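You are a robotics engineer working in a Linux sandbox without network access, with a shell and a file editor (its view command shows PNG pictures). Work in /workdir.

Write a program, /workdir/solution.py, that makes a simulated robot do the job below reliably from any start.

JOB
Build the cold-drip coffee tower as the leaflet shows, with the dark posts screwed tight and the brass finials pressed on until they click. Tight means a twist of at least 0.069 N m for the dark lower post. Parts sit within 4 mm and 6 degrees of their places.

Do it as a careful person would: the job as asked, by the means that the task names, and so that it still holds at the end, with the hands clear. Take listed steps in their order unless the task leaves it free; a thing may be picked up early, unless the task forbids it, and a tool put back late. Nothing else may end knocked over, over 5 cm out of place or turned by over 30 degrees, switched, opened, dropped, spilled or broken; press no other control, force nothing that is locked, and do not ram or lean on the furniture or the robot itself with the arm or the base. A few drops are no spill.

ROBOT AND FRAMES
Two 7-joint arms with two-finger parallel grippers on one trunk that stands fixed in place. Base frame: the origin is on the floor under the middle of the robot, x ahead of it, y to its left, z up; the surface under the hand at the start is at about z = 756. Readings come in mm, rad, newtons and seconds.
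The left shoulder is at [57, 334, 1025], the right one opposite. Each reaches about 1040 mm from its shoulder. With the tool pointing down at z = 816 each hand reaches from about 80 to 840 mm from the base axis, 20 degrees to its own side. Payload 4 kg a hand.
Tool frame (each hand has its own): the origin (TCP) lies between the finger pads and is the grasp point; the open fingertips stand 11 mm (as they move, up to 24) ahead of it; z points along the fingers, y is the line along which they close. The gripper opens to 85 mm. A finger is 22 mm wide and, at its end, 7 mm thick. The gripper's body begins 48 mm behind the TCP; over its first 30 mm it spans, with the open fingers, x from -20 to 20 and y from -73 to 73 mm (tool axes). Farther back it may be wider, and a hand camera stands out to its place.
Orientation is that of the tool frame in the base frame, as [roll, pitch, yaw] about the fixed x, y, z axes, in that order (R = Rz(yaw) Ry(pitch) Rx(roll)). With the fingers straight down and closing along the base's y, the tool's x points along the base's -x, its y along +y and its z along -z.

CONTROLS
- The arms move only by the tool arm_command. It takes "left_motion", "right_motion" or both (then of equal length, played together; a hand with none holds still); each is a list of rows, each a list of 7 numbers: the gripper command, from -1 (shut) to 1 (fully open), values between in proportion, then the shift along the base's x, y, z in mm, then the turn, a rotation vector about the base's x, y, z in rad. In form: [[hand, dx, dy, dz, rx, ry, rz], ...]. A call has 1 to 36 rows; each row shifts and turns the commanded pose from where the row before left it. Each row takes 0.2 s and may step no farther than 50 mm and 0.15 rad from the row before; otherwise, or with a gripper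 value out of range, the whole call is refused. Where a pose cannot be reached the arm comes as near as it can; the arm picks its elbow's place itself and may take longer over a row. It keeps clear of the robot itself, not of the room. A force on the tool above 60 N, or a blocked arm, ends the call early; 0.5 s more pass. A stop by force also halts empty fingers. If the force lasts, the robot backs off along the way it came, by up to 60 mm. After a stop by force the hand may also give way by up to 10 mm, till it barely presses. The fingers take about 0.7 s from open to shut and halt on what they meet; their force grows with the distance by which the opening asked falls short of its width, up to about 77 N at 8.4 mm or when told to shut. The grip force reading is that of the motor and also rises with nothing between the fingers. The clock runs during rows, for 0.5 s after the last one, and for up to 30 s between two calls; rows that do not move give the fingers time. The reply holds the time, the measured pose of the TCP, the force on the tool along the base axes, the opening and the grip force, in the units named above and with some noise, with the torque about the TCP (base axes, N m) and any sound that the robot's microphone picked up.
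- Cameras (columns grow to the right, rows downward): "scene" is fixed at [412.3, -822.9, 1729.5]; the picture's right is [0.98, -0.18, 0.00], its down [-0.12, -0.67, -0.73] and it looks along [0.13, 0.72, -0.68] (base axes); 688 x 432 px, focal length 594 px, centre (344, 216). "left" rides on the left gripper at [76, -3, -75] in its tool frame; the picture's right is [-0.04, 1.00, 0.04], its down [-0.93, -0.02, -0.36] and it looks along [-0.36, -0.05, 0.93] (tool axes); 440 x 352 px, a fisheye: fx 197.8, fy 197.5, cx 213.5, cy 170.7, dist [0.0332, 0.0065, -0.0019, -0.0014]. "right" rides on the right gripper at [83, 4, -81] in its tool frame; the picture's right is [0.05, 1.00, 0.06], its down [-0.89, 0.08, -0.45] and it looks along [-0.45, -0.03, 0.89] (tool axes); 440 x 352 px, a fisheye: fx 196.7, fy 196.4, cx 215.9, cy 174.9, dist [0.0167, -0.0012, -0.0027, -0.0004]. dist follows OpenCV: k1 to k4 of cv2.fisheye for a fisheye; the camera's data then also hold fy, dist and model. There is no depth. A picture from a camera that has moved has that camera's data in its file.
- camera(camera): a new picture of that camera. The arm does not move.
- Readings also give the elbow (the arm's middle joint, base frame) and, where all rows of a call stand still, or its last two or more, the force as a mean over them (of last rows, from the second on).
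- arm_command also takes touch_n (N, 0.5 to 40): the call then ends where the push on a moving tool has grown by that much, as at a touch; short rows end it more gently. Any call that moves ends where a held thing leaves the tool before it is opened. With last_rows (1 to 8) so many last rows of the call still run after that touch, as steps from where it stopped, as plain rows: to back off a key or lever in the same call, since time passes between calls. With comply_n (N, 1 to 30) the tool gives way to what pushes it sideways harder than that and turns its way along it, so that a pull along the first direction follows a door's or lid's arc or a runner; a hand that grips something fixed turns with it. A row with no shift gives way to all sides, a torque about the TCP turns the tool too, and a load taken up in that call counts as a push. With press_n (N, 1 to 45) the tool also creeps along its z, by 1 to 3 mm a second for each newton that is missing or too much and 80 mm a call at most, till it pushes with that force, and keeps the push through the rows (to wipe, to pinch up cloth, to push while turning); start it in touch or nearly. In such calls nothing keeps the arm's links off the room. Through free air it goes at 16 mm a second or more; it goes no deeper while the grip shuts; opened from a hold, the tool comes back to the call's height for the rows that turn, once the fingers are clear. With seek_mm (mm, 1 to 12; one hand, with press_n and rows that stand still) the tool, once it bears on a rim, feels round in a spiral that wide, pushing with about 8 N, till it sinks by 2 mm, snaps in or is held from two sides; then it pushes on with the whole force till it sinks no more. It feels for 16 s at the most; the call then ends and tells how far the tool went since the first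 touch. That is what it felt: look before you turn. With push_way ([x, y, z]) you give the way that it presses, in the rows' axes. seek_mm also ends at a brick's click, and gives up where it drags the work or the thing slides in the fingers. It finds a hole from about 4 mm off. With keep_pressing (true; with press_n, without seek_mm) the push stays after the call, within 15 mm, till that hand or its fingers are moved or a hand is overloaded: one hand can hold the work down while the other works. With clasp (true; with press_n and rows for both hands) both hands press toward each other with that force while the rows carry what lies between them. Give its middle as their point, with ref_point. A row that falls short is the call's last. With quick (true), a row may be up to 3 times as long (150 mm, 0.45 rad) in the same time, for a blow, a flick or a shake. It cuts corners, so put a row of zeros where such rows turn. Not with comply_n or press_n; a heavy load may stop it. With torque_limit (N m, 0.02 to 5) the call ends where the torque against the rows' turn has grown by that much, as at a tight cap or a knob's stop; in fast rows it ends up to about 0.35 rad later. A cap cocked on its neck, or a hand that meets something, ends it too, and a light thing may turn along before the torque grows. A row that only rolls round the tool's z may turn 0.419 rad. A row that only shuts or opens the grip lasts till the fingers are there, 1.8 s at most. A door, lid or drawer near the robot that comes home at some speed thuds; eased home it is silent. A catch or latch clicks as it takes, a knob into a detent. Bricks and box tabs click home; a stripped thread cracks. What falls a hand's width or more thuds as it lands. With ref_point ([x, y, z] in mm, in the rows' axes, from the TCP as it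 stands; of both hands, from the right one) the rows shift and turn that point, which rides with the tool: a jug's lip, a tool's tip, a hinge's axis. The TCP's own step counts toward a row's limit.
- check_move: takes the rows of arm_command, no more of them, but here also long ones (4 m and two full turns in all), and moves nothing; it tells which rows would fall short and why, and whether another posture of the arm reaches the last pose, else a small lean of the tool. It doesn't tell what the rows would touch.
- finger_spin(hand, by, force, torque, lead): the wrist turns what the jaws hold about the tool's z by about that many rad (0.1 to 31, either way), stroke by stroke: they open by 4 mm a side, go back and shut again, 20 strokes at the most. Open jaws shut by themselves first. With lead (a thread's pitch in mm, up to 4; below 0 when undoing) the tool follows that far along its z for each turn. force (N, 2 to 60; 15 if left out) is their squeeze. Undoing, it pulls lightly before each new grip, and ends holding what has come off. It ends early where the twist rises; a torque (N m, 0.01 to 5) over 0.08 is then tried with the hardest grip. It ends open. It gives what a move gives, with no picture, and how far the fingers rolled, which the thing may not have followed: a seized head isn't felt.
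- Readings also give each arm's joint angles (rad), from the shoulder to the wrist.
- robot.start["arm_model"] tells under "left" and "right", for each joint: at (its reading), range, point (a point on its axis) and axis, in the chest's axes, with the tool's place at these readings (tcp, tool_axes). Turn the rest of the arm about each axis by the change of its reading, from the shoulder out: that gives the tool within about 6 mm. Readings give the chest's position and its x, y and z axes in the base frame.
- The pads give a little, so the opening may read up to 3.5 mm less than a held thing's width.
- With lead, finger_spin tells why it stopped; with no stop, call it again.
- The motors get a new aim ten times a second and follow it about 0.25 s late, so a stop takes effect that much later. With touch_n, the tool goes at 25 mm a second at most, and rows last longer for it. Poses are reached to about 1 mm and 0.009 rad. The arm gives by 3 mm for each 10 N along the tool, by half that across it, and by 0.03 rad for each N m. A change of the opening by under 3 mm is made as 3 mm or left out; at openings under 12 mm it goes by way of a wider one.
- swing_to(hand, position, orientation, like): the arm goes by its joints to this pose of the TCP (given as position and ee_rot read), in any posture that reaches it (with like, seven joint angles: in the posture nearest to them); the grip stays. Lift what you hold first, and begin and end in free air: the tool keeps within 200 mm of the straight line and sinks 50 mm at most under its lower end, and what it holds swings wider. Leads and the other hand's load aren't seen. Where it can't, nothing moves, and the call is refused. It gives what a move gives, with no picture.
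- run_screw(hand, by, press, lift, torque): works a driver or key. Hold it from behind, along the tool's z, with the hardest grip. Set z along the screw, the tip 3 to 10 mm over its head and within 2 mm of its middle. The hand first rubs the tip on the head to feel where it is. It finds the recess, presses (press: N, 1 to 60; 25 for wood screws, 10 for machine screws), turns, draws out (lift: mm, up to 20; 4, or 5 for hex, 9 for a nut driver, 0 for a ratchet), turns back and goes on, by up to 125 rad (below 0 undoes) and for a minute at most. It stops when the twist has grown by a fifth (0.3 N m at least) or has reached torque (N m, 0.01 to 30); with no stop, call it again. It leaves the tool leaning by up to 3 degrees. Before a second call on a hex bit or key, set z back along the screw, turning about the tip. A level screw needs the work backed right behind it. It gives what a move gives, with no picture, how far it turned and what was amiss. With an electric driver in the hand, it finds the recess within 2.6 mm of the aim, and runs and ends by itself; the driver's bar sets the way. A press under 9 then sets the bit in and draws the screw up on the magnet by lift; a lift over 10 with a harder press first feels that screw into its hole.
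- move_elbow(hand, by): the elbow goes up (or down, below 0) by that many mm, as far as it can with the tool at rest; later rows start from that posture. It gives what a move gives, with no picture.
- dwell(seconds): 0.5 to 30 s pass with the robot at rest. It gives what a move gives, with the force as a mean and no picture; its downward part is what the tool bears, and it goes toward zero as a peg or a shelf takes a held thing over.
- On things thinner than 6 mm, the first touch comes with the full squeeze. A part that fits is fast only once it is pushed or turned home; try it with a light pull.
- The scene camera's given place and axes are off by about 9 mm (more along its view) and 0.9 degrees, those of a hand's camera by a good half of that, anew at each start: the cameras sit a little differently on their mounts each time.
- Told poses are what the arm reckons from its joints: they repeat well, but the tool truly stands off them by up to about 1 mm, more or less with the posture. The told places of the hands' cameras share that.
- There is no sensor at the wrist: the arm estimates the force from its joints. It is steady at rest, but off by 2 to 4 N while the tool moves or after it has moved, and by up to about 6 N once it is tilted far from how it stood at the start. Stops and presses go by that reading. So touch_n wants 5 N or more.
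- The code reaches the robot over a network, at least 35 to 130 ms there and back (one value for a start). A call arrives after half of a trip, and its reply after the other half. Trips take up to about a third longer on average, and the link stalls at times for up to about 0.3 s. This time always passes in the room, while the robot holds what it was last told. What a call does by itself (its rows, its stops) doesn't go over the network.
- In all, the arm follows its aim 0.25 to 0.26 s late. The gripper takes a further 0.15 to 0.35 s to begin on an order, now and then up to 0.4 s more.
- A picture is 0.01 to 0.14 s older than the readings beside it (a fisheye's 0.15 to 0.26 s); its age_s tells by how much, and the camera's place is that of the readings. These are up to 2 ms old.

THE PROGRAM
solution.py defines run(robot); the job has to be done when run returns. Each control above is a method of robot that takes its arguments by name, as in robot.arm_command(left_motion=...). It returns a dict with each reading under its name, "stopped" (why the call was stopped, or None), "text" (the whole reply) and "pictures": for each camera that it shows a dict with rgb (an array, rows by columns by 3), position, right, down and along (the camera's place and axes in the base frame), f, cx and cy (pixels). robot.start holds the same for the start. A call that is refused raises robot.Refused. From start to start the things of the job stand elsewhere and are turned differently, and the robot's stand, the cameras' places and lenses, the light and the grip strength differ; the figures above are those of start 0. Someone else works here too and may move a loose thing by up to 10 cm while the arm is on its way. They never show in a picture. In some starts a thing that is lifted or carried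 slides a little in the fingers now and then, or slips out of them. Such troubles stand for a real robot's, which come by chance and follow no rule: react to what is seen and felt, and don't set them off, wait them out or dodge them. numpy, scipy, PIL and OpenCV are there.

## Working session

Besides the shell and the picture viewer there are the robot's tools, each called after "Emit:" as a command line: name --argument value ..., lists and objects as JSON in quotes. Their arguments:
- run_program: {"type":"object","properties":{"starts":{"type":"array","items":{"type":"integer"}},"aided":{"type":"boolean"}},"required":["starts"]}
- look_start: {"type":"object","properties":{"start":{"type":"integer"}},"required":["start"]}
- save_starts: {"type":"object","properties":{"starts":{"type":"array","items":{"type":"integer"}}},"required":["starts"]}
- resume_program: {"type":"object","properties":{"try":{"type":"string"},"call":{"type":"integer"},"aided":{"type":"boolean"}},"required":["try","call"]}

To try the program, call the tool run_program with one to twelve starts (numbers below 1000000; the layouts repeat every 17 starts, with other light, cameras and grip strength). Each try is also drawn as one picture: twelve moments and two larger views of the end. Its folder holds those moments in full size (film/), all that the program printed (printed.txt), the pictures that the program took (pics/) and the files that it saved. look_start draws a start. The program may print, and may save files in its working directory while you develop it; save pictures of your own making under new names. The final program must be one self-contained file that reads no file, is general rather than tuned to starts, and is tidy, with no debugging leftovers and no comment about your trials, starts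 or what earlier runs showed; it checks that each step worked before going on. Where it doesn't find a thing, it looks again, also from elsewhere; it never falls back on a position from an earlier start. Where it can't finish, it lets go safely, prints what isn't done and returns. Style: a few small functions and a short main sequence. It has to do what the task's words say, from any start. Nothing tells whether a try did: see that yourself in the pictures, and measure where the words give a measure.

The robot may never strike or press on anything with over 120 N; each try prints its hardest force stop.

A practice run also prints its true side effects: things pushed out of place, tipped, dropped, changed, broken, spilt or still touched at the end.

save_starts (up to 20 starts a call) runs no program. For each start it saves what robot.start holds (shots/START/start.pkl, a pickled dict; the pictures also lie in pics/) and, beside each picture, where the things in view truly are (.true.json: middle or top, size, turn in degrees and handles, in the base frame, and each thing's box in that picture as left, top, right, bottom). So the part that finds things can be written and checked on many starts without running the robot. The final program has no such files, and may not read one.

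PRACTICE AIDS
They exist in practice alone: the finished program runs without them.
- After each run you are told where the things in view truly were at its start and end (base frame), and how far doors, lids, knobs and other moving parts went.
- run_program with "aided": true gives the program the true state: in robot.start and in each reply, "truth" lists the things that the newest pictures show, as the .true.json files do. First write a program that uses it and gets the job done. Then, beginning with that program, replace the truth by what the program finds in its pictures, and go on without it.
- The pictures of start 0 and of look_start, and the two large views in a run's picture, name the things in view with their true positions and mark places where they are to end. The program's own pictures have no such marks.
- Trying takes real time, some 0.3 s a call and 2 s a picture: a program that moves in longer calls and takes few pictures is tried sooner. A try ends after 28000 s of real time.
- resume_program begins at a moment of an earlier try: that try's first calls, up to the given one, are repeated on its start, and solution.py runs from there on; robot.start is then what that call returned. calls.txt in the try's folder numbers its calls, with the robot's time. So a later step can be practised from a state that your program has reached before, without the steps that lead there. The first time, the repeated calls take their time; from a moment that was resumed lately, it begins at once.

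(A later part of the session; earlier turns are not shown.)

```bash
cd /workdir && cat src/d_arm.py src/e_bench.py
```

```text
# ---------------------------------------------------------------- the arms

SHOULDER, UPPER_ARM, FOREARM, HAND = np.array([60, 330, 1025]), 420.8, 314.4, 309
DOWN = np.diag([-1.0, 1, -1])


class Setback(Exception):
    """A step did not go as planned."""


def attitude(yaw, tilt):
    """The tool pointing down, turned about the vertical and tilted about the line along which it closes."""
    return turn(np.multiply.outer(yaw, UP)) @ DOWN @ turn(np.multiply.outer(tilt, Y))


def gap_between(pose, other):
    return np.linalg.norm(pose[0] - other[0]) + 100 * np.linalg.norm(pose[1] - other[1])


class Arm:
    """One arm. A pose is a pair: the TCP's position and the tool's rotation matrix; a path is a pair of arrays."""

    def __init__(self, robot, side):
        self.robot, self.side = robot, side
        self.mirror = np.array([1, 1 if side == "left" else -1, 1])
        self.rest = np.array([340, 540, 1180]) * self.mirror, attitude(np.pi, 0)
        self.camera_error, self.grip, self.aim, self.snaps = np.zeros(6), 85, None, 0
        self.load = self.image = None  # the part that is held, in the tool frame: as it lies and as it appears
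        self.read(robot.start)
        self.lens = (robot.start["pictures"][side]["position"] - self.position) @ self.R

    @property
    def holds(self):
        return self.width > self.grip + 3

    def read(self, reply):
        """Takes the readings, and keeps the reckoned aim within the arm's accuracy of them."""
        self.position, self.angles = (np.array(reply[f"{self.side}_{key}"]) for key in ("position", "joint angles"))
        self.R = Rotation.from_euler("xyz", reply[f"{self.side}_ee_rot"]).as_matrix()
        self.width = reply[f"{self.side}_width"]
        self.snaps += bool(re.search("heard.*(snap|click)", reply["text"]))
        position, R = (self.position, self.R) if self.aim is None or reply["stopped"] else self.aim
        self.aim = (self.position + 0.8 * (position - self.position).clip(-0.5, 0.5),
                    turn(0.8 * rotvec(R @ self.R.T).clip(-0.0045, 0.0045)) @ self.R)

    def call(self, control, **arguments):
        """Uses one of the robot's controls; gives why it was stopped, if it was."""
        try:
            reply = getattr(self.robot, control)(**arguments)
        except self.robot.Refused as refusal:
            self.aim = self.position, self.R
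            raise Setback(f"{control} was refused: {refusal}") from refusal
        self.read(reply)
        return reply["stopped"] or ""

    def follow(self, poses, **options):
        """Goes through poses, one in each row, up to their end or to a stop."""
        for first in range(0, len(poses), 36):
            rows = []
            for position, R in poses[first:first + 36]:
                rows.append([self.grip / 42.5 - 1, *(position - self.aim[0]), *rotvec(R @ self.aim[1].T)])
                self.aim = position, R
            stopped = self.call("arm_command", **{f"{self.side}_motion": np.array(rows).tolist()}, **options)
            if stopped:
                break
        return stopped

    def move(self, position, step, **options):
        return self.follow(list(zip(*self.path(self.aim, (position, self.aim[1]), step))), **options)

    def reach(self, *poses):
        """Moves through free air from pose to pose, and makes sure of coming to rest at the last."""
        rows = []
        for start, end in zip((self.aim, *poses), poses):
            if gap_between(start, end) > 0.3:
                rows += [*zip(*self.path(start, end)), end]
        stopped = rows and self.follow(rows + rows[-1:])
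        if stopped or gap_between((self.position, self.R), poses[-1]) > 8:
            raise Setback(stopped or "the arm fell short")

    def push(self, rows, force, **options):
        return self.follow([self.aim] * rows, press_n=force, push_way=[0, 0, -1], **options)

    def set_grip(self, width):
        self.grip = np.clip(width, 0, 85)
        self.follow([self.aim])

    def look(self):
        picture = self.robot.camera(camera=self.side)["pictures"][self.side]
        return View(picture, (self.position, self.R), self.width, self.camera_error)

    def tour(self, origin, axes, poses):
        """Takes views from those of the poses that are in reach, and goes back to rest."""
        views = []
        for *place, yaw, tilt in poses:
            pose = origin + axes @ (place * self.mirror), attitude(*np.radians([yaw * self.mirror[1], tilt]))
            if self.slack(*self.path(self.aim, pose)).min() > 0:
                self.reach(pose)
                views.append(self.look())
        self.reach(self.rest)
        return views

    def swing_to(self, position, R):
        """Goes to a pose by the joints, into the posture with the elbow up."""
        self.call("swing_to", hand=self.side, position=position.tolist(), like=self.joints(position, R).tolist(),
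                  orientation=Rotation.from_matrix(R).as_euler("xyz").tolist())

    def raise_elbow(self):
        if abs(self.angles[2]) > 0.5:
            with suppress(Setback):
                self.call("move_elbow", hand=self.side, by=150)

    def joints(self, position, R):
        """The joint angles for a pose, with the elbow straight up."""
        x, y, z = np.moveaxis((position - HAND * R[..., 2]) * self.mirror - SHOULDER, -1, 0)
        cos = (x * x + y * y + z * z - UPPER_ARM ** 2 - FOREARM ** 2) / (2 * UPPER_ARM * FOREARM)
        pan, elbow = np.arctan2(y, x), np.arccos(np.clip(cos, -1, 1))
        lean = np.arctan2(np.hypot(x, y), z) - np.arctan2(FOREARM * np.sin(elbow), UPPER_ARM + FOREARM * np.cos(elbow))
        W = (turn(np.multiply.outer(-lean - elbow, Y)) @ turn(np.multiply.outer(-pan, UP))
             @ (R * np.outer(self.mirror, self.mirror)))
        return np.stack([-pan, lean, 0 * pan, elbow, np.arctan2(W[..., 1, 2], W[..., 0, 2]),
                         np.arccos(W[..., 2, 2].clip(-1, 1)), np.arctan2(-W[..., 2, 1], W[..., 2, 0])], -1)

    def slack(self, position, R):
        """By how much the tightest joint stays within its comfortable range; below zero if it does not."""
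        angles = self.joints(position, R)
        return np.minimum(angles - [-1.3, -0.4, -1, 0.35, -2, 0.25, -2.6], [1.25, 1.6, 1, 2.4, 2, 1.95, 2.6] - angles).min(-1)

    def path(self, start, end, step=30):
        """The straight path between two poses, on which the wrist rolls the way that its range allows."""
        ends = []
        for position, R in (start, end):
            lean, angles = swing(-R[:, 2]), self.joints(position, R)
            yaw = rotvec(turn(-lean) @ R @ DOWN)[2]
            windings = np.round((self.mirror[1] * (np.pi - angles[0] - angles[6]) - yaw) / (2 * np.pi))
            ends.append(np.r_[position, lean, UP * (yaw + 2 * np.pi * windings)])
        shift, lean, yaw = np.linalg.norm((ends[1] - ends[0]).reshape(3, 3), axis=1)
        steps = np.linspace(*ends, 2 + int(max(shift / step, (lean + yaw) / 0.145)))[1:]
        return steps[:, :3], turn(steps[:, 3:6]) @ turn(steps[:, 6:]) @ DOWN


# ---------------------------------------------------------------- the bench

# How many there are of each loose part, and how far from upright it can come to rest.
KIT = {"shelf": (2, 0.5), "globe": (1, 2.1), "carafe": (1, 2.1), "chamber": (1, 2.1), "dark post": (3, 2),
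       "lid": (1, np.pi), "funnel": (1, np.pi), "pale post": (3, 2), "filter": (1, 2), "finial": (3, 1.9)}
# The corners of the kit's board, from the middle of the base.
BOARD = np.array([(-137, -379, -50), (175, 379, 0)])

# Poses of the left hand (x, y, z, yaw and tilt in degrees) for a first look at the table; the right one mirrors them.
OVERVIEW = [(540, 220, 1000, 260, -30), (500, 180, 1000, 180, -15), (620, 120, 1000, 170, 35),
            (560, 140, 1000, 90, 25), (520, 80, 1000, 90, -30), (500, 100, 1000, 20, -35)]
# Likewise for a look at the parts beside the base, in the base's axes.
SIDE_VIEWS = [(-20, 270, 230, 50, -10), (0, 200, 230, 110, 0), (80, 250, 230, 180, 25), (20, 300, 240, 260, 0)]


def clearance(spheres, positions, Rs, obstacles, floor):
    """For each pose, the least gap between spheres in the tool frame and the obstacles or the floor."""
    centres = positions[:, None] + spheres[:, :3] @ Rs.transpose(0, 2, 1)
    gaps = np.minimum(centres[..., 2] - floor, 100)
    for obstacle in obstacles:
        near = ((centres - obstacle.middle) ** 2).sum(-1) < (obstacle.bulk + spheres[:, 3] + 30) ** 2
        if near.any():
            gaps[near] = np.minimum(gaps[near], obstacle.distance(centres[near]))
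    return (gaps - spheres[:, 3]).min(1)


def across(one, other):
    """The level distance between two points."""
    return np.linalg.norm((one - other)[..., :2], axis=-1)


class Bench:
    """The two arms, and what is known of the things on the table."""

    def __init__(self, robot):
        self.arms = [Arm(robot, side) for side in ("left", "right")]  # the one that worked last comes first
        self.home = None  # the base as it stood at first; the board goes by it
        self.table = None
        self.fixed, self.built, self.loose = [], [], []
        self.risers = []  # where the board is not flat
        self.grasps = []  # those tried for the present step

    @property
    def parts(self):
        return self.built + self.loose

    @property
    def summit(self):
        """The point on the tower's axis that is level with its top."""
        return np.r_[self.built[0].foot[:2], max(part.highest for part in self.built)]

    @property
    def levels(self):
        """The heights on which a part may rest: table, board, the risers under the shelves, and the tower's floors."""
        floors = [part.highest for part in self.built if part.kind in ("base", "shelf")]
        return [self.table, self.home.foot[2], self.home.at(11.3 * UP)[2], *floors]

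    def besides(self, *parts):
        return [other for other in self.parts if other not in parts]

    def missing(self, kind):
        return KIT[kind][0] - sum(part.kind == kind for part in self.parts)

    # Moving about

    def body(self, arm):
        hand = hand_spheres(max(arm.width, arm.grip), arm.lens)
        return np.vstack([hand, np.pad(arm.load.surface(), ((0, 0), (0, 1)))]) if arm.load else hand

    def hover(self, spheres, position, R, *ignored):
        """The lowest pose straight above a given one that is clear of the tower and of any part on the board."""
        positions = position + np.outer(np.arange(0, 400, 5), UP)
        gaps = clearance(spheres, positions, R[None], self.fixed + self.besides(*ignored), self.home.at(143 * UP)[2])
        return positions[np.argmax(np.minimum.accumulate(gaps[::-1])[::-1] > 18)], R

    def route(self, arm, position, R):
        """Poses that lead up, across and down to a pose, round what is in the way."""
        spheres = self.body(arm)
        start, end = self.hover(spheres, *arm.aim), self.hover(spheres, position, R)
        positions, Rs = arm.path(start, end)
        detours = sorted(grid([0, -90, -180], [0], [0, 50, 100, 160]), key=np.linalg.norm)
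        for detour, share in itertools.product(detours, (0.5, 0.2, 0.8)):
            via = positions[int(share * len(Rs))] + detour, Rs[int(share * len(Rs))]
            path = [np.concatenate(halves) for halves in zip(arm.path(start, via), arm.path(via, end))]
            if (arm.slack(*path).min() > min(arm.slack(*start), arm.slack(*end), 0) - 0.1
                    and clearance(spheres, *path, self.fixed + self.parts, 0).min() > 14):
                return [start, via, end, (position, R)] if detour.any() else [start, end, (position, R)]
        raise Setback("there is no free way for the arm")

    def travel(self, arm, position, R):
        """Takes a hand to a pose, with the other arm out of the way."""
        if arm is not self.arms[0]:
            self.travel(self.arms[0], *self.arms[0].rest)
            self.arms.reverse()
        arm.reach(*self.route(arm, position, R))

    def rise(self, arm):
        """Takes a hand straight up from among the things, slowly at first."""
        top = self.hover(self.body(arm), *arm.aim)
        near = arm.aim[0] + min(top[0][2] - arm.aim[0][2], 25) * UP, arm.aim[1]
        stopped = arm.follow([*zip(*arm.path(arm.aim, near, 5)), *zip(*arm.path(near, top))])
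        if stopped and arm.load:
            raise Setback(stopped)
        if not arm.load:
            arm.raise_elbow()

    # Looking

    def look(self, arm):
        view = arm.look()
        view.classify(self.home.at(grid(*np.linspace(*BOARD, 30)[1:-1, :2].T, [0])))
        return view

    def look_round(self, point, arm):
        """Three views of a point, between which a hand above it rolls; the given arm takes them if it can."""
        for arm, lean in itertools.product([arm, *self.arms], (0, 0.15, 0.3, 0.45, 0.6)):
            away = unit((point - SHOULDER * arm.mirror) * [1, 1, 0])
            Rs = turn(lean * np.cross(away, UP)) @ attitude(np.arctan2(-away[1], -away[0]) + np.linspace(-2, 2, 9), 0)
            start = point - Rs[0, :, 2] * max(self.home.at(170 * UP)[2] - point[2], 45) / np.cos(lean)
            position = np.max([self.hover(self.body(arm), start, R)[0] for R in Rs], 0)
            if arm.slack(position, Rs).min() > 0.05:
                Rs, views = min(Rs[::4], Rs[::-4], key=lambda Rs: len(arm.path(arm.aim, (arm.aim[0], Rs[0]))[0])), []
                for R in Rs:
                    self.travel(arm, position, R)
                    views.append(self.look(arm))
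                return views
        raise Setback("no hand can look there")

    def survey(self):
        """Calibrates the cameras and finds the base, the table, the leaflet and the loose parts."""
        views = {arm: [] for arm in self.arms}
        for arm in self.arms:
            arm.reach(((arm.position + arm.rest[0]) / 2 * [1, 1, 0] + 1150 * UP, arm.R))
            arm.swing_to(*arm.rest)
        origin, R = np.zeros(3), np.eye(3)
        for poses in (OVERVIEW, SIDE_VIEWS):
            pairs = []
            for arm in self.arms:
                views[arm] += arm.tour(origin, R, poses)
                arm.camera_error, matched = calibrate(views[arm])
                pairs += matched
            every_view = sum(views.values(), [])
            self.home = find_base(every_view)
            origin, R = self.home.foot, self.home.R
        points = triangulate(pairs)
        u, v, z = ((points - origin) @ R).T
        self.table = origin[2] + np.median(z[(np.hypot(u, v) < 500) & (abs(z + 12) < 7)])
        self.fixed = [Box(origin, R, *BOARD * self.home.scale),
                      leaflet_box(points[(np.hypot(u, v) < 600) & (u > 150) & (abs(z - 185) < 165)])]
        self.built, self.loose = [self.home, *studs(self.home)], []
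        self.search(every_view, origin + 40 * X, (340, 500))
        self.risers = [part.foot for part in self.loose if part.kind == "shelf"]

    def follow_tower(self, arm):
        """Looks where the tower stands now, as it slides easily; gives the views."""
        views = self.look_round(self.summit, arm)
        built, support = fit(self.built, views, self.loose, SLIDING, 5)
        log("tower", built[0].foot - self.built[0].foot, np.degrees(rotvec(built[0].R @ self.built[0].R.T))[2], support, truth_error(built[0]))  #DBG
        if support < 0.25:
            old, new = self.built[0], find_base(views)
            built = [part.moved(new.foot - old.foot, new.R @ old.R.T, old.foot) for part in self.built]
        self.built = built
        return views

    def revisit(self, point, arm):
        """Looks from near at the loose parts round a point, and there for those that are missing."""
        low, high = BOARD * self.home.scale * 0.85
        above_board = self.home.foot + self.home.R @ np.clip((point - self.home.foot) @ self.home.R, low, high)
        views = self.look_round(np.r_[above_board[:2], point[2]], arm)
        for part in [part for part in self.loose if across(part.middle, point) < 130]:
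            seen, score = self.settle(part, views)
            log("  revisit", part.kind, seen.foot - part.foot, score, truth_error(seen), quiet=score > 0.4 and part.upright)  #DBG
            self.loose.remove(part)
            if score > 0.3:
                self.loose.append(seen)
        self.search(views, point, (170, 170))

    def hunt(self, point):
        """Goes over the table, from a point outward, as long as any part is missing."""
        for place in sorted(self.home.at(grid([-60, 150], [-300, -140, 150, 330], [0])), key=lambda p: across(p, point)):
            if any(map(self.missing, KIT)):
                self.revisit(place, min(self.arms, key=lambda arm: across(arm.rest[0], place)))

    def search(self, views, centre, half):
        """Searches a rectangle of the table for the parts that are missing: first standing, then in any pose."""
        if not any(map(self.missing, KIT)):
            return
        space = Space(views, [*centre[:2] - half, self.table - 2], [*centre[:2] + half, self.summit[2] + 125])
        for kind in filter(self.missing, KIT):
            self.take_best(space, kind, UP[None], 0.5)
        for kind in filter(self.missing, KIT):
            z = np.arange(1, np.cos(KIT[kind][1]), -1 / 120)
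            self.take_best(space, kind, heading(2.4 * np.arange(len(z))) * np.sqrt(1 - z * z)[:, None] + np.outer(z, UP), 0.36)
            self.take_best(space, kind, UP[None], 0.36)

    def take_best(self, space, kind, axes, least):
        """Accepts the best finds of a kind that neither float nor lie within other parts."""
        count, freedom = (8, SLIDING) if len(axes) == 1 else (16, FREE)
        guesses = space.guesses(kind, self.home.scale, self.levels, axes, self.fixed[1:] + self.parts)
        finds = [refine(guess, space.views, self.parts, freedom)
                 for guess in itertools.islice(guesses, count * (self.missing(kind) + 1))]
        for part, score in sorted(finds, key=rating, reverse=True):
            if self.missing(kind) and score > least - 0.1 and self.possible(part):
                part, score = self.settle(part, space.views)
                if score > least:
                    log("  found", part.kind, part.middle, np.degrees(np.arccos(min(1, part.axis[2]))), score, truth_error(part), quiet=score > 0.5 and part.upright and len(self.built) == 4)  #DBG
                    self.loose.append(part)

    def possible(self, part, *ignored):
        outer, inner = (min(other.distance(points).min() for other in self.besides(*ignored))
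                        for points in (part.surface(), 0.7 * part.surface() + 0.3 * part.middle))
        return (inner > -1 and (outer < 5 or self.table - 4 < part.lowest < self.home.foot[2] + 16)
                and part.axis[2] > np.cos(KIT[part.kind][1]) - 0.1)

    def settle(self, part, views):
        """The best of the ways in which a part seen there may rest, with its rating; leaning counts against it."""
        round_about = heading(np.arctan2(*part.axis[1::-1]) + np.arange(8) * np.pi / 4)
        leaning = [part.axis, -part.axis, *unit(UP + 0.37 * round_about)]
        levels = [level for level in self.levels if abs(level - part.lowest) < 14] or [part.lowest]
        finds = [(part, 0)]
        for axes, freedom, penalty in (([UP], SLIDING, 0), (round_about, SLIDING, 0.02), (leaning, FREE, 0.04 + 1.5 / part.bulk)):
            for axis, level in itertools.product(axes, levels):
                if not part.upright or axis[2] > 0.5 or part.kind == "finial":
                    seen, score = refine(part.resting(turn(swing(axis)), level), views, self.besides(part), freedom)
                    finds.append((seen, (score - penalty) * self.possible(seen, part)))
            if part.upright and max(map(rating, finds)) > 0.57:
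                break
        return max(finds, key=rating)


def rating(candidate):
    return candidate[1]


def least_turn(R):
    """The smallest turn about the vertical that does to the tower's three corners what R does."""
    return turn(((rotvec(R)[2] + np.pi / 3) % (2 * np.pi / 3) - np.pi / 3) * UP)


def find_base(views):
    """The base, with the kit's size and with its x axis pointing away from the robot."""
    for view in views:
        view.classify(grid(np.arange(450, 720, 15), np.arange(-300, 350, 15), [765]))
    space = Space(views, (250, -450, 740), (850, 450, 820))
    guesses = itertools.islice(space.guesses("base", 1.02, [755, 770], UP[None], []), 6)
    base, score = max((refine(guess, views, [], SIZING) for guess in guesses), key=rating, default=(None, 0))
    if score < 0.45:
        raise Setback("the base was not found")
    return replace(base, R=least_turn(base.R))
```

```bash
cd /workdir && cat src/f_work.py src/g_steps.py
```

```text
# ---------------------------------------------------------------- choosing a grasp

# Where the pads may go on a part: height over its foot, distance from its axis, the width between them, and a cost.
GRIPS = {
    "dark post": [(97, 0, 16.4, 0)], "pale post": [(97, 0, 16.4, 0)], "funnel": [(18, 0, 50.5, 0)],
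    "carafe": [(70, 0, 43.7, 0)], "chamber": [(68, 0, 54.7, 0)], "globe": [(81, 0, 49.7, 0)],
    "lid": [(21, 0, 16.4, 0)], "filter": [(85, 0, 12.9, 0)], "finial": [(9.5, 0, 19.4, 0), (13.5, 0, 19.4, 2.5)],
    "shelf": [(4.6, 47.6, 58.5, 0), (4.6, -47.6, 58.5, 0)],
}
# Where on the pads that place may lie, in the tool frame, and what that costs.
SEATS = [((0, 0, 8), 0), ((0, 0, 14), 0.05), ((0, 0, 18), 0.2), ((-4, 0, 19.5), 0.35), ((0, 0, 21.5), 0.9)]
ROLLS = np.radians(np.arange(0, 360, 10))


@dataclass
class Grasp:
    """A way to take a part to a goal; `pick` and `put` are the tool's poses at both."""
    arm: Arm
    width: float
    part: Part
    pick: tuple
    goal: Part
    put: tuple
    cost: float


def opening_for(width):
    return min(width + 13, 85)


@functools.cache
def holds(kind, scale, upright):
    """Ways to hold a part: their cost, the width, and the tool's pose in the part's frame for each roll round it."""
    tilts = [0, 12, 24, -12] if kind == "shelf" else [0, 15, 30, 45, -15, -30] + [60, 75, 90, -45, -60] * (not upright)
    found, part = [], Part(kind, np.zeros(3), np.eye(3), scale)
    for (height, offset, width, extra), (seat, cost), tilt in itertools.product(GRIPS[kind], SEATS, tilts):
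        Rs = attitude(ROLLS, np.radians(tilt))
        positions = (height * UP + offset * Rs[:, :, 1]) * scale - Rs @ seat
        shut, wide = (clearance(hand_spheres(opening, np.array([80, 0, -78])), positions[:1], Rs[:1], [part], -200)[0]
                      for opening in (width * scale, opening_for(width * scale)))
        if seat[2] < fingertip(width) - 2.5 and (kind == "shelf" or shut > -1 and wide > 1.2):
            from_hole = (1 - np.cos(3 * np.arctan2(offset * Rs[:, 1, 1], offset * Rs[:, 0, 1]))) * (kind == "shelf")
            cramp = 3 * np.exp((5 - 6 * wide) / 3.5) * (kind != "shelf")
            found.append((extra + cost + abs(tilt - 3) / 70 + cramp + 0.1 * from_hole, width * scale, positions, Rs))
    return found


def hand_cost(arm, part, others, width, positions, Rs, lift=0):
    """How cramped the hand is at a part, and the arm there and `lift` above; infinite where they can't be."""
    cost, slack = np.full(len(Rs), np.inf), np.minimum(arm.slack(positions, Rs), arm.slack(positions + lift * UP, Rs))
    shut = hand_spheres(width, arm.lens)
    spheres = np.vstack([hand_spheres(opening_for(width), arm.lens), shut[shut[:, 3] < 4]])
    room = 3 * clearance(spheres, positions, Rs, [], part.lowest - (9 if part.kind == "shelf" else 0)) - 3.5
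    able = (slack > 0.03) & (room > 1.5)
    if able.any():
        room = np.minimum(room[able], clearance(spheres, positions[able], Rs[able], others, 0))
        cost[able] = np.where(room > 1.5, 3 * np.exp(-room / 3.5), np.inf) + 1.5 * np.exp(-slack[able] / 0.12)
    return cost


def grasp_options(bench, arm, hold, parts, goals):
    """The best pairs of poses in which an arm can, with one hold, pick one of the parts up and put it at a goal."""
    cost, width, positions, Rs = hold
    poses, costs = {}, {}
    for place in parts + goals:
        poses[place] = place.foot + positions @ place.R.T, place.R @ Rs
        others = bench.fixed + bench.besides(*([place] if place in parts else parts))
        top = max(bench.home.at(143 * UP)[2], bench.summit[2] * (across(place.foot, bench.summit) < 100))
        costs[place] = hand_cost(arm, place, others, width, *poses[place], top + 23 - place.lowest)
    for part, goal in itertools.product(parts, goals):
        tried = sum(1.5 * (poses[part][1][:, :, 1] @ grasp.pick[1][:, 1]) ** 6
                    for grasp in bench.grasps if across(grasp.part.middle, part.middle) < 15)
        total = (costs[part] + cost + tried)[:, None] + costs[goal]
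        if part.kind == "shelf":
            total[np.cos(3 * (ROLLS[:, None] - ROLLS)) < 0.99] = np.inf
        best = (total < np.inf) & ((total == total.min(0)) | (total == total.min(1, keepdims=True)))
        for i, j in zip(*np.nonzero(best)):
            yield Grasp(arm, width, part, (poses[part][0][i], poses[part][1][i]),
                        goal, (poses[goal][0][j], poses[goal][1][j]), total[i, j])


def approach_cost(bench, grasp, place, position, R):
    """How much more cramped the hand is on its way down to a pose than it is there."""
    load = np.pad((place.surface() - position) @ R, ((0, 0), (0, 1)))
    top = bench.hover(np.vstack([hand_spheres(85, grasp.arm.lens), load]), position, R, grasp.part)
    way = grasp.arm.path(top, (position, R), step=7)
    costs = hand_cost(grasp.arm, place, bench.fixed + bench.besides(grasp.part), grasp.width, *way)
    return costs.max() - costs[-1] if costs.max() < np.inf else np.inf


def plan_grasp(bench, parts, goals):
    """The best way for one hand to take one of the parts to one of the goals; None if there is none."""
    ways = holds(parts[0].kind, bench.home.scale, all(part.upright for part in parts))
    options = [grasp for arm in bench.arms for hold in ways for grasp in grasp_options(bench, arm, hold, parts, goals)]
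    best = None
    for grasp in sorted(options, key=lambda option: option.cost)[:800]:
        if best and best.cost < grasp.cost + 0.15:
            break
        grasp.cost += approach_cost(bench, grasp, grasp.part, *grasp.pick)
        grasp.cost += approach_cost(bench, grasp, grasp.goal, *grasp.put)
        if grasp.cost < (best.cost if best else np.inf):
            best = grasp
    return best


# ---------------------------------------------------------------- picking and placing

def take_hold(bench, arm, position, R, width):
    """Comes down on a part from just above it and grips it."""
    if arm.move(position, 4, touch_n=8):
        raise Setback("the fingers met something")
    arm.set_grip(width - 7)
    if abs(arm.width - width) > 3:
        raise Setback("the fingers did not close on it")


def release(bench, arm):
    arm.load = None
    arm.set_grip(max(opening_for(min(arm.width, arm.grip + 20)), arm.grip))
    bench.rise(arm)


def pick(bench, grasp):
    """Makes sure from near that the part is still there, grips it and lifts it."""
    arm, part, (position, R) = grasp.arm, grasp.part, grasp.pick
    bench.grasps.append(grasp)
    arm.grip = opening_for(grasp.width)
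    bench.travel(arm, position + max(part.highest + 30 - position[2], 25) * UP, R)
    (seen,), support = fit([part], [bench.look(arm)], bench.besides(part), NUDGED, 4)
    log("seen", seen.foot - part.foot, support, truth_error(seen))  #DBG
    if support < 0.3 or part.shift_to(seen) > 4:
        raise Setback("it is not where it was")
    position = position + seen.middle - part.middle
    take_hold(bench, arm, position, R, grasp.width)
    bench.loose.remove(part)
    centred = seen.moved(arm.R[:, 1] * ((arm.position - position) @ arm.R[:, 1]))
    arm.load = centred.moved(-arm.position @ arm.R, arm.R.T)
    arm.image = see_load(arm, bench.look(arm), arm.load)
    bench.rise(arm)


def see_load(arm, view, guess):
    """How the load appears to lie in the fingers."""
    (seen,), support = fit([guess.moved(arm.position, arm.R)], [view], [], HELD, 6, arm.R)
    log("load", (seen.middle - arm.position) @ arm.R - guess.middle, np.degrees(rotvec(arm.R.T @ seen.R @ guess.R.T)), support, truth_error(arm.load.moved(arm.position, arm.R)))  #DBG
    return seen.moved(-arm.position @ arm.R, arm.R.T) if support > 0.3 else guess


def watch_load(bench, arm):
    """Looks whether the load has slid in the fingers since it was last seen there; gives the view."""
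    view = bench.look(arm)
    old, new = arm.image, see_load(arm, view, arm.image)
    if old.shift_to(new) > 3:
        arm.load, arm.image = arm.load.moved(new.foot - old.foot, new.R @ old.R.T, old.foot), new
        log("SLID", truth_error(arm.load.moved(arm.position, arm.R)))  #DBG
    return view


def aligned(arm, goal, R, height):
    """The tool's pose, turned as little as may be from R, that has the load at some height over its goal."""
    R = goal.R @ turn(-swing(R @ arm.load.axis @ goal.R)) @ goal.R.T @ R
    if goal.kind == "shelf":
        R = least_turn(goal.R @ (R @ arm.load.R).T) @ R
    return goal.foot - R @ arm.load.foot + height * UP, R


def lower(arm, goal, R, entry):
    """Lowers the load until it bears, feeling for the way in if it bears too soon; tells whether it is home."""
    home, R = aligned(arm, goal, R, 0)
    arm.reach((home + (entry + 4) * UP, R))
    arm.move(home - 8 * UP, 1.5, touch_n=7)
    log("gap", arm.position - home)  #DBG
    for force in (10, 10, 22):
        if arm.holds and arm.position[2] - home[2] > 3.5:
            arm.push(3, force, seek_mm=4)
            log("sought", arm.position - home)  #DBG
    if not arm.holds:
        raise Setback("it slipped out of the fingers")
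    return arm.position[2] - home[2] <= 3.5


def insert(bench, grasp, entry):
    """Lines the load up with its place in the tower and lets go once it is home."""
    arm, R = grasp.arm, grasp.put[1]
    bench.travel(arm, *aligned(arm, grasp.goal, R, entry + 15))
    for _ in range(2):
        view = watch_load(bench, arm)
        tower, support = fit(bench.built, [view], bench.loose + [arm.load.moved(arm.position, arm.R)], NUDGED, trust=0.5)
        goal = grasp.goal.moved(tower[0].foot - bench.built[0].foot, tower[0].R @ bench.built[0].R.T, bench.built[0].foot)
        log("seat", goal.foot - grasp.goal.foot, np.degrees(rotvec(goal.R @ grasp.goal.R.T))[2], support, truth_error(tower[0]))  #DBG
        if support < 0.22:
            raise Setback("the tower is not where it was")
        if lower(arm, grasp.goal if goal.kind == "shelf" else goal, R, entry):
            bench.built.append(grasp.goal)
            return release(bench, arm)
        arm.move(np.r_[arm.position[:2], aligned(arm, goal, R, entry + 15)[0][2]], 3)
    raise Setback("it does not go into its place")


def set_down(bench, arm, place, R):
    bench.travel(arm, *aligned(arm, place, R, 25))
    watch_load(bench, arm)
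    lower(arm, place, R, 12)
    bench.loose.append(place)
    release(bench, arm)


# ---------------------------------------------------------------- fastening

def twist(arm, by, force, torque):
    """Spins what is between the fingers; tells whether the twist rose to the torque."""
    return "torque" in arm.call("finger_spin", hand=arm.side, by=by, force=force, torque=torque, lead=1)


def screw_tight(bench, post):
    """Spins a post down its stud and tightens it."""
    position, Rs, width = post.at(109 * UP), attitude(ROLLS, 0), 2 * post.radius
    arm = max(bench.arms, key=lambda arm: min(arm.slack(position + 75 * UP, Rs).max(), 0.15))
    R = Rs[abs(arm.joints(position, Rs)[:, 6]).argmin()]
    arm.grip = opening_for(width)
    bench.travel(arm, position + 30 * UP, R)
    take_hold(bench, arm, position, R, width)
    if not any(twist(arm, 31, 20, 0.05) for _ in range(4)):
        raise Setback("it does not take the thread")
    if sum(twist(arm, 0.3, 60, torque) for torque in (0.12, 0.12, 0.1)) < 2:
        raise Setback("it does not get tight")
    release(bench, arm)


def press_home(bench, finial):
    """Presses a finial down its pin until it clicks, unless it has done so on being put there."""
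    if any(arm.snaps for arm in bench.arms):
        return
    grasp = plan_grasp(bench, [finial], [finial])
    if not grasp:
        raise Setback("no hand can get at it")
    arm, (position, R) = grasp.arm, grasp.pick
    bench.grasps.append(grasp)
    arm.grip = opening_for(grasp.width)
    bench.travel(arm, position + 25 * UP, R)
    take_hold(bench, arm, position + 3.5 * UP, R, grasp.width)
    arm.set_grip(0)
    arm.push(15, 42)
    if not arm.snaps:
        arm.push(15, 45)
    release(bench, arm)
    if not arm.snaps:
        raise Setback("it did not click")


# ---------------------------------------------------------------- the job

@dataclass
class Step:
    kind: str
    seat: str  # the kind of part that it goes on
    height: float  # of its foot over the base's
    entry: float  # how far above that it meets its seat's rim
    proud: float = 0  # how far above that it rests until it is fastened
    fasten: callable = None


STEPS = [
    *[Step("dark post", "stud", 21, 13, 4, screw_tight)] * 3,
    Step("carafe", "base", 20.5, 6),
    Step("funnel", "carafe", 87, 11),
    Step("shelf", "dark post", 127, 37),
    Step("chamber", "shelf", 119, 18),
    Step("filter", "chamber", 123, 77),
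    *[Step("pale post", "dark post", 136, 28)] * 3,
    Step("shelf", "pale post", 245, 19),
    *[Step("finial", "pale post", 255, 9, 2.5, press_home)] * 3,
    Step("globe", "shelf", 238.5, 17),
    Step("lid", "globe", 320.5, 8),
]


def open_places(bench, step):
    """Where a step's part can go next."""
    base, seats = bench.built[0], np.array([part.foot for part in bench.built if part.kind == step.seat])
    seats = seats[seats[:, 2] > seats[-1, 2] - 10]
    taken = [part.foot for part in bench.built if part.kind == step.kind and KIT[step.kind][0] == 3]
    return [Part(step.kind, np.r_[seat[:2], base.at((step.height + step.proud) * UP)[2]], base.R, base.scale)
            for seat in (seats if KIT[step.kind][0] == 3 else [seats.mean(0)])
            if all(across(seat, foot) > 20 for foot in taken)]


def free_places(bench, part):
    """Roomy places on the board, near the robot, where a part can stand for a while."""
    spots = bench.home.at(grid(*np.linspace(*BOARD + np.outer([1, -1], [part.radius + 15] * 3), 18)[:, :2].T, [0]))
    room = np.min([other.distance(spots + 10 * UP) for other in bench.fixed[1:] + bench.parts]
                  + [across(spots, riser) - 45 for riser in bench.risers], 0)
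    merit = np.minimum(room - part.radius, 70) - across(spots, 400 * X) / 12
    return [Part(part.kind, spots[k], np.eye(3), part.scale) for k in np.argsort(-merit)[:12:3] if room[k] > part.radius + 25]


def next_grasp(bench, step, near=None):
    """The grasp that takes a step's part to its place or, failing that, sets something aside to that end.

    What has fallen on the tower is taken first, and then what does not stand upright.
    """
    base = bench.built[0]
    strays = [part for part in bench.loose if across(part.middle, base.foot) < base.radius]
    parts = strays[:1] or [part for part in bench.loose if part.kind == step.kind]
    if not parts:
        raise Setback("it was not found")
    parts = [part for part in parts if not part.upright][:1] or parts
    if near is not None:
        parts = [min(parts, key=lambda part: across(part.middle, near))]
    grasp = parts[0].kind == step.kind and plan_grasp(bench, parts, open_places(bench, step))
    for part in sorted(bench.loose, key=lambda part: across(part.middle, parts[0].middle)):
        if not grasp and part.distance(parts[0].surface()).min() < 15 + part.height / 2:
            grasp = plan_grasp(bench, [part], free_places(bench, part))
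    if not grasp:
        raise Setback("no hand can get at it")
    return grasp


def verify(bench):
    """Looks whether the newest part of the tower sits in its place, and notes how it is centred."""
    views = bench.follow_tower(bench.arms[0])
    part = bench.built[-1]
    (seen,), support = fit([part], views, bench.besides(part), SEATED, 4)
    log("placed", seen.middle - part.middle, np.degrees(swing(seen.axis))[:2], part.shift_to(seen), support, truth_error(part))  #DBG
    if support < 0.22 or part.shift_to(seen) > 6:
        return False
    bench.built[-1] = part.moved(0.6 * (seen.middle - part.middle) * [1, 1, 0])
    return True


def place(bench, step):
    """Looks at a step's part from near, fetches it and puts it into the tower."""
    grasp = next_grasp(bench, step)
    if step.kind == "shelf" and grasp.arm is not bench.arms[0]:
        bench.follow_tower(grasp.arm)
    bench.revisit(grasp.part.middle, grasp.arm)
    bench.hunt(grasp.part.middle)
    grasp = next_grasp(bench, step, grasp.part.middle)
    log("==", grasp.part.kind, grasp.arm.side, grasp.cost, "tilt", np.degrees(np.arccos(min(1, -grasp.put[1][2, 2]))), grasp.part.foot, grasp.goal.foot)  #DBG
    pick(bench, grasp)
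    if across(grasp.goal.foot, bench.summit) > bench.built[0].radius:
        set_down(bench, grasp.arm, grasp.goal, grasp.put[1])
        raise Setback("no hand can bring it to its place")
    for arm in bench.arms:
        arm.snaps = 0
    insert(bench, grasp, (step.entry - step.proud) * bench.home.scale)
    if not verify(bench):
        bench.loose.append(bench.built.pop())
        raise Setback("it does not sit in its place")


def shut_off(bench):
    """The parts that the tower would put out of reach before their turn."""
    future, found = copy.copy(bench), {}
    for index, step in enumerate(STEPS):
        future.loose = [part for part in bench.loose if part.kind in [later.kind for later in STEPS[index:]]]
        places = open_places(future, step)
        for part in future.loose:
            if part.kind == step.kind and part not in found and across(part.middle, bench.summit) < 240:
                grasp = plan_grasp(future, [part], places)
                found[part] = not grasp or grasp.cost > 5.5
        future.built = future.built + places[:1]
    return list(filter(found.get, found))


def set_aside(bench, part):
    """Takes a part to a free place, if a hand can."""
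    bench.revisit(part.middle, min(bench.arms, key=lambda arm: across(arm.rest[0], part.middle)))
    bench.hunt(part.middle)
    parts = [other for other in bench.loose if other.kind == part.kind and across(other.middle, part.middle) < 20]
    grasp = parts and plan_grasp(bench, parts, free_places(bench, part))
    if grasp:
        log("==", "ASIDE" + grasp.part.kind, grasp.arm.side, grasp.cost, "tilt", np.degrees(np.arccos(min(1, -grasp.put[1][2, 2]))), grasp.part.foot, grasp.goal.foot)  #DBG
        pick(bench, grasp)
        set_down(bench, grasp.arm, grasp.goal, grasp.put[1])


def let_go(bench):
    """Puts back what the working hand still holds, and takes that hand out from among the things."""
    arm = bench.arms[0]
    if arm.load and arm.holds:
        bench.rise(arm)
        return set_down(bench, arm, bench.grasps[-1].part, bench.grasps[-1].pick[1])
    if arm.load:
        lost, goal = arm.load.moved(arm.position, arm.R), bench.grasps[-1].goal
        bench.loose.append(goal if across(lost.foot, goal.foot) < 10 else lost)
    release(bench, arm)


def persist(bench, action, subject):
    """Does something; after a setback, looks at things anew and tries again."""
    for attempt in range(8):
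        try:
            if attempt:
                spot = np.r_[bench.arms[0].position[:2], bench.home.foot[2]]
                let_go(bench)
                bench.follow_tower(bench.arms[0])
                bench.revisit(spot, bench.arms[0])
                bench.hunt(spot)
            return action(bench, subject)
        except Setback as setback:
            log("SETBACK", setback)  #DBG
            trouble = setback
    raise trouble


def withdraw(bench):
    """Lets go of anything that is still held, at the worst right below the hand, and takes the hands to rest."""
    arm = bench.arms[0]
    with suppress(Setback):
        let_go(bench)
    with suppress(Setback):
        if arm.load:
            arm.move(np.r_[arm.position[:2], bench.table], 3, touch_n=7)
            release(bench, arm)
        bench.travel(arm, *arm.rest)


def run(robot):
    bench, steps = Bench(robot), list(STEPS)
    try:
        bench.survey()
        bench.hunt(bench.summit)
        for part in shut_off(bench):
            persist(bench, set_aside, part)
        while steps:
            persist(bench, place, steps[0])
            if steps[0].fasten:
                bench.built[-1] = bench.built[-1].moved(-steps[0].proud * bench.home.scale * UP)
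                persist(bench, steps[0].fasten, bench.built[-1])
                verify(bench)
            bench.grasps.clear()
            steps.pop(0)
    except Setback as setback:
        print(f"Not done: {', '.join(step.kind for step in steps)}. Stopped at the first of these: {setback}.")
    if bench.built:
        withdraw(bench)
```

```bash
cd /workdir; cat dev/build.sh dev/wrap.py dev/lg.sh; cat dev/t3.py; ls dev
```

```text
#!/bin/bash
# build.sh        -> solution.py with logging wrapper; build.sh final -> clean
cd /workdir
if [ "$1" = final ]; then cat src/*.py | grep -v '#DBG' > solution.py; else cat src/*.py dev/wrap.py $1 > solution.py; fi
python -m py_compile solution.py && wc -l solution.py


# ---- development wrapper
import pickle as _pickle, time as _time, traceback as _tb
np.set_printoptions(suppress=True, precision=1, linewidth=200)
_KIND = {'tower base': 'base', 'pale upper post': 'pale post', 'dark lower post': 'dark post', 'round shelf': 'shelf', 'small glass carafe': 'carafe', 'china funnel': 'funnel',
         'glass brew chamber': 'chamber', 'lift-out filter': 'filter', 'glass water globe': 'globe', 'globe lid': 'lid', 'brass finial': 'finial'}
_S = dict(n=0, truth=[], f=None, pics=[], last=None)


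def log(*a, quiet=False):
    print(f"[{_S['n']}]" + ' ~' * bool(quiet), *[round(float(x), 2) if isinstance(x, (float, np.floating)) else x for x in a], file=_S['f'], flush=True)


def truth_error(part):
    c = [t for t in _S['truth'] if _KIND.get(t['name']) == part.kind]
    if not c: return 'T?'
    t = min(c, key=lambda t: np.linalg.norm(t['centre'] - part.middle))
    e = t['centre'] - part.middle
    if np.linalg.norm(e) > 30: return 'T?'
    if t['tilt'] < 3: e[2] = t['foot_top_z'][0] - part.foot[2]
    return f"T{e}" + (f"t{t['tilt']}" if t['tilt'] else '')


class _Proxy:
    def __init__(self, robot): self._r = robot

    def __getattr__(self, name):
        f = getattr(self._r, name)
        if name in ('start', 'Refused'): return f

        def call(**kw):
            r = f(**kw); _S['n'] += 1
            if r.get('truth'): _S['truth'] = r['truth']
            if name == 'camera':
                s, q = kw['camera'], _S['last']; p = dict(r['pictures'][s]); p['rgb'] = cv2.imencode('.png', p['rgb'])[1]
                _S['pics'].append(dict(n=_S['n'], picture=p, side=s, truth=_S['truth'], opening=q.get(s + '_width'), position=q.get(s + '_position'), rot=q.get(s + '_ee_rot'), state=_state()))
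                return r
            _S['last'] = r
            s = kw.get('hand') or ('left' if 'left_motion' in kw else 'right')
            extra = [l for l in r['text'].split('\n') if l and not l.startswith(('left', 'right', 'chest', 'time', 'truth'))]
            if name != 'dwell' or extra:
                rows = kw.get(s + '_motion'); opts = {k: v for k, v in kw.items() if k in ('touch_n', 'press_n', 'seek_mm', 'comply_n', 'by')}
                log('   .', name[:6], s[0], f"{len(rows)}r g{(rows[-1][0] + 1) * 42.5:.0f}" if rows else '', opts or '', f"t{r['time']:.0f}", np.array(r[s + '_position']), 'F', np.array(r[s + '_force']), 'w', r[s + '_width'], r[s + '_gripper_force'], 'q3', r[s + '_joint angles'][2], extra or '')
            return r
        return call


def _state():
    b = _S.get('bench')
    return b and dict(error={a.side: a.camera_error for a in b.arms}, load={a.side: a.load and dict(a.load.__dict__) for a in b.arms}, table=b.table, fixed=[dict(f.__dict__) for f in b.fixed],
                      built=[dict(p.__dict__) for p in b.built], loose=[dict(p.__dict__) for p in b.loose])


_run, _init = run, Bench.__init__


def _init2(self, robot): _init(self, robot); _S['bench'] = self


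Bench.__init__ = _init2


def run(robot):
    _S['f'] = open('log.txt', 'w'); t0 = _time.process_time()
    try:
        _run(_Proxy(robot))
    except Exception:
        log(_tb.format_exc()); print(_tb.format_exc()[-300:])
    finally:
        log('cpu', _time.process_time() - t0)
        _pickle.dump(_S['pics'], open('views.pkl', 'wb'))
#!/bin/bash
# lg.sh run [all]: condensed log
if [ -z "$2" ]; then grep -v "^\[[0-9]*\]    \..*[0-9] $" runs/$1/log.txt | grep -v '] ~'; else cat runs/$1/log.txt; fi | sed -E "s/stopped in row ([0-9]+) \((left|right) hand\): /stop\1 /; s/the force on the tool changed by as much as was asked; the commanded pose now lies on the row's line, as far along as the tool got/TOUCH/; s/the (left|right) tool went since the first touch/went/; s/arm_co //; s/ +/ /g; s/q3 -?[0-9.]+ //; s/'//g" | cut -c1-250
# dry run of the whole job with an ideal robot and ideal fits
from t2 import *
import common
class Mock:
    class Refused(Exception): pass
    def __init__(s, B):
        s.B=B; s.pose={a.side:[a.rest[0].astype(float),a.rest[1]] for a in B.arms}; s.w={'left':85,'right':85}; s.n=s.rows=s.pics=0
    def reply(s, stopped=None, text=''):
        s.n+=1; r=dict(stopped=stopped,text=text)
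        for a in s.B.arms:
            p,R=s.pose[a.side]; r.update({a.side+'_position':p,a.side+'_ee_rot':Rotation.from_matrix(R).as_euler('xyz'),a.side+'_width':s.w[a.side],a.side+'_joint angles':a.joints(p,R)})
        return r
    def arm_command(s, **kw):
        side='left' if 'left_motion' in kw else 'right'; rows=np.array(kw[side+'_motion']); a=[a for a in s.B.arms if a.side==side][0]; s.rows+=len(rows)
        for r in rows:
            assert np.linalg.norm(r[1:4])<=50 and np.linalg.norm(r[4:])<=0.15, r
            s.pose[side]=[s.pose[side][0]+r[1:4],turn(r[4:])@s.pose[side][1]]
            if a.slack(*s.pose[side])<-0.12: print('   SLACK',a.slack(*s.pose[side]))
        g=(rows[-1,0]+1)*42.5
        if len(rows)==1 and g<s.w[side]-1: s.held=g+7 if g>1 else s.held
        elif g>getattr(s,'held',0): s.held=0
        s.w[side]=max(g,s.held)
        return s.reply(text='heard: snap' if kw.get('press_n',0)>40 else '')
    def finger_spin(s,**kw): return s.reply('torque')
def flog(*a,quiet=False):
    if a[0]=='==': print(f'{a[1][:4]}:{a[2][0]}{a[5]:.0f}/{a[3]:.1f}',end=' ')
    if a[0]=='SETBACK': print(a)
common.log=flog; common.fit=lambda g,*a,**k:(list(g),.6); common.refine=lambda p,*a:(p,.6)
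for s in map(int,sys.argv[1:]):
    B,*_=cached(s,False); t0=time.time(); M=Mock(B)
    for a in B.arms: a.robot=M; a.aim=None; a.read(M.reply())
    def look(arm): M.pics+=1
    B.look=look; B.settle=lambda p,v:(p,.6); B.survey=B.hunt=B.search=lambda *a:None; common.Bench=lambda r:B
    print(s,end=' '); run(M); print('|',M.n,'calls',M.rows,'rows',M.pics,'pics',round(time.time()-t0),'s'); common.Bench=Bench
a.png
b.png
build.sh
c.png
cal0.py
cal9.pkl
cal_s0.pkl
common.py
ed.py
lg.sh
lib0.py
mot0.py
ortho.py
prof.py
sur.py
t.py
t2.py
t3.py
tones.pkl
wrap.py
```

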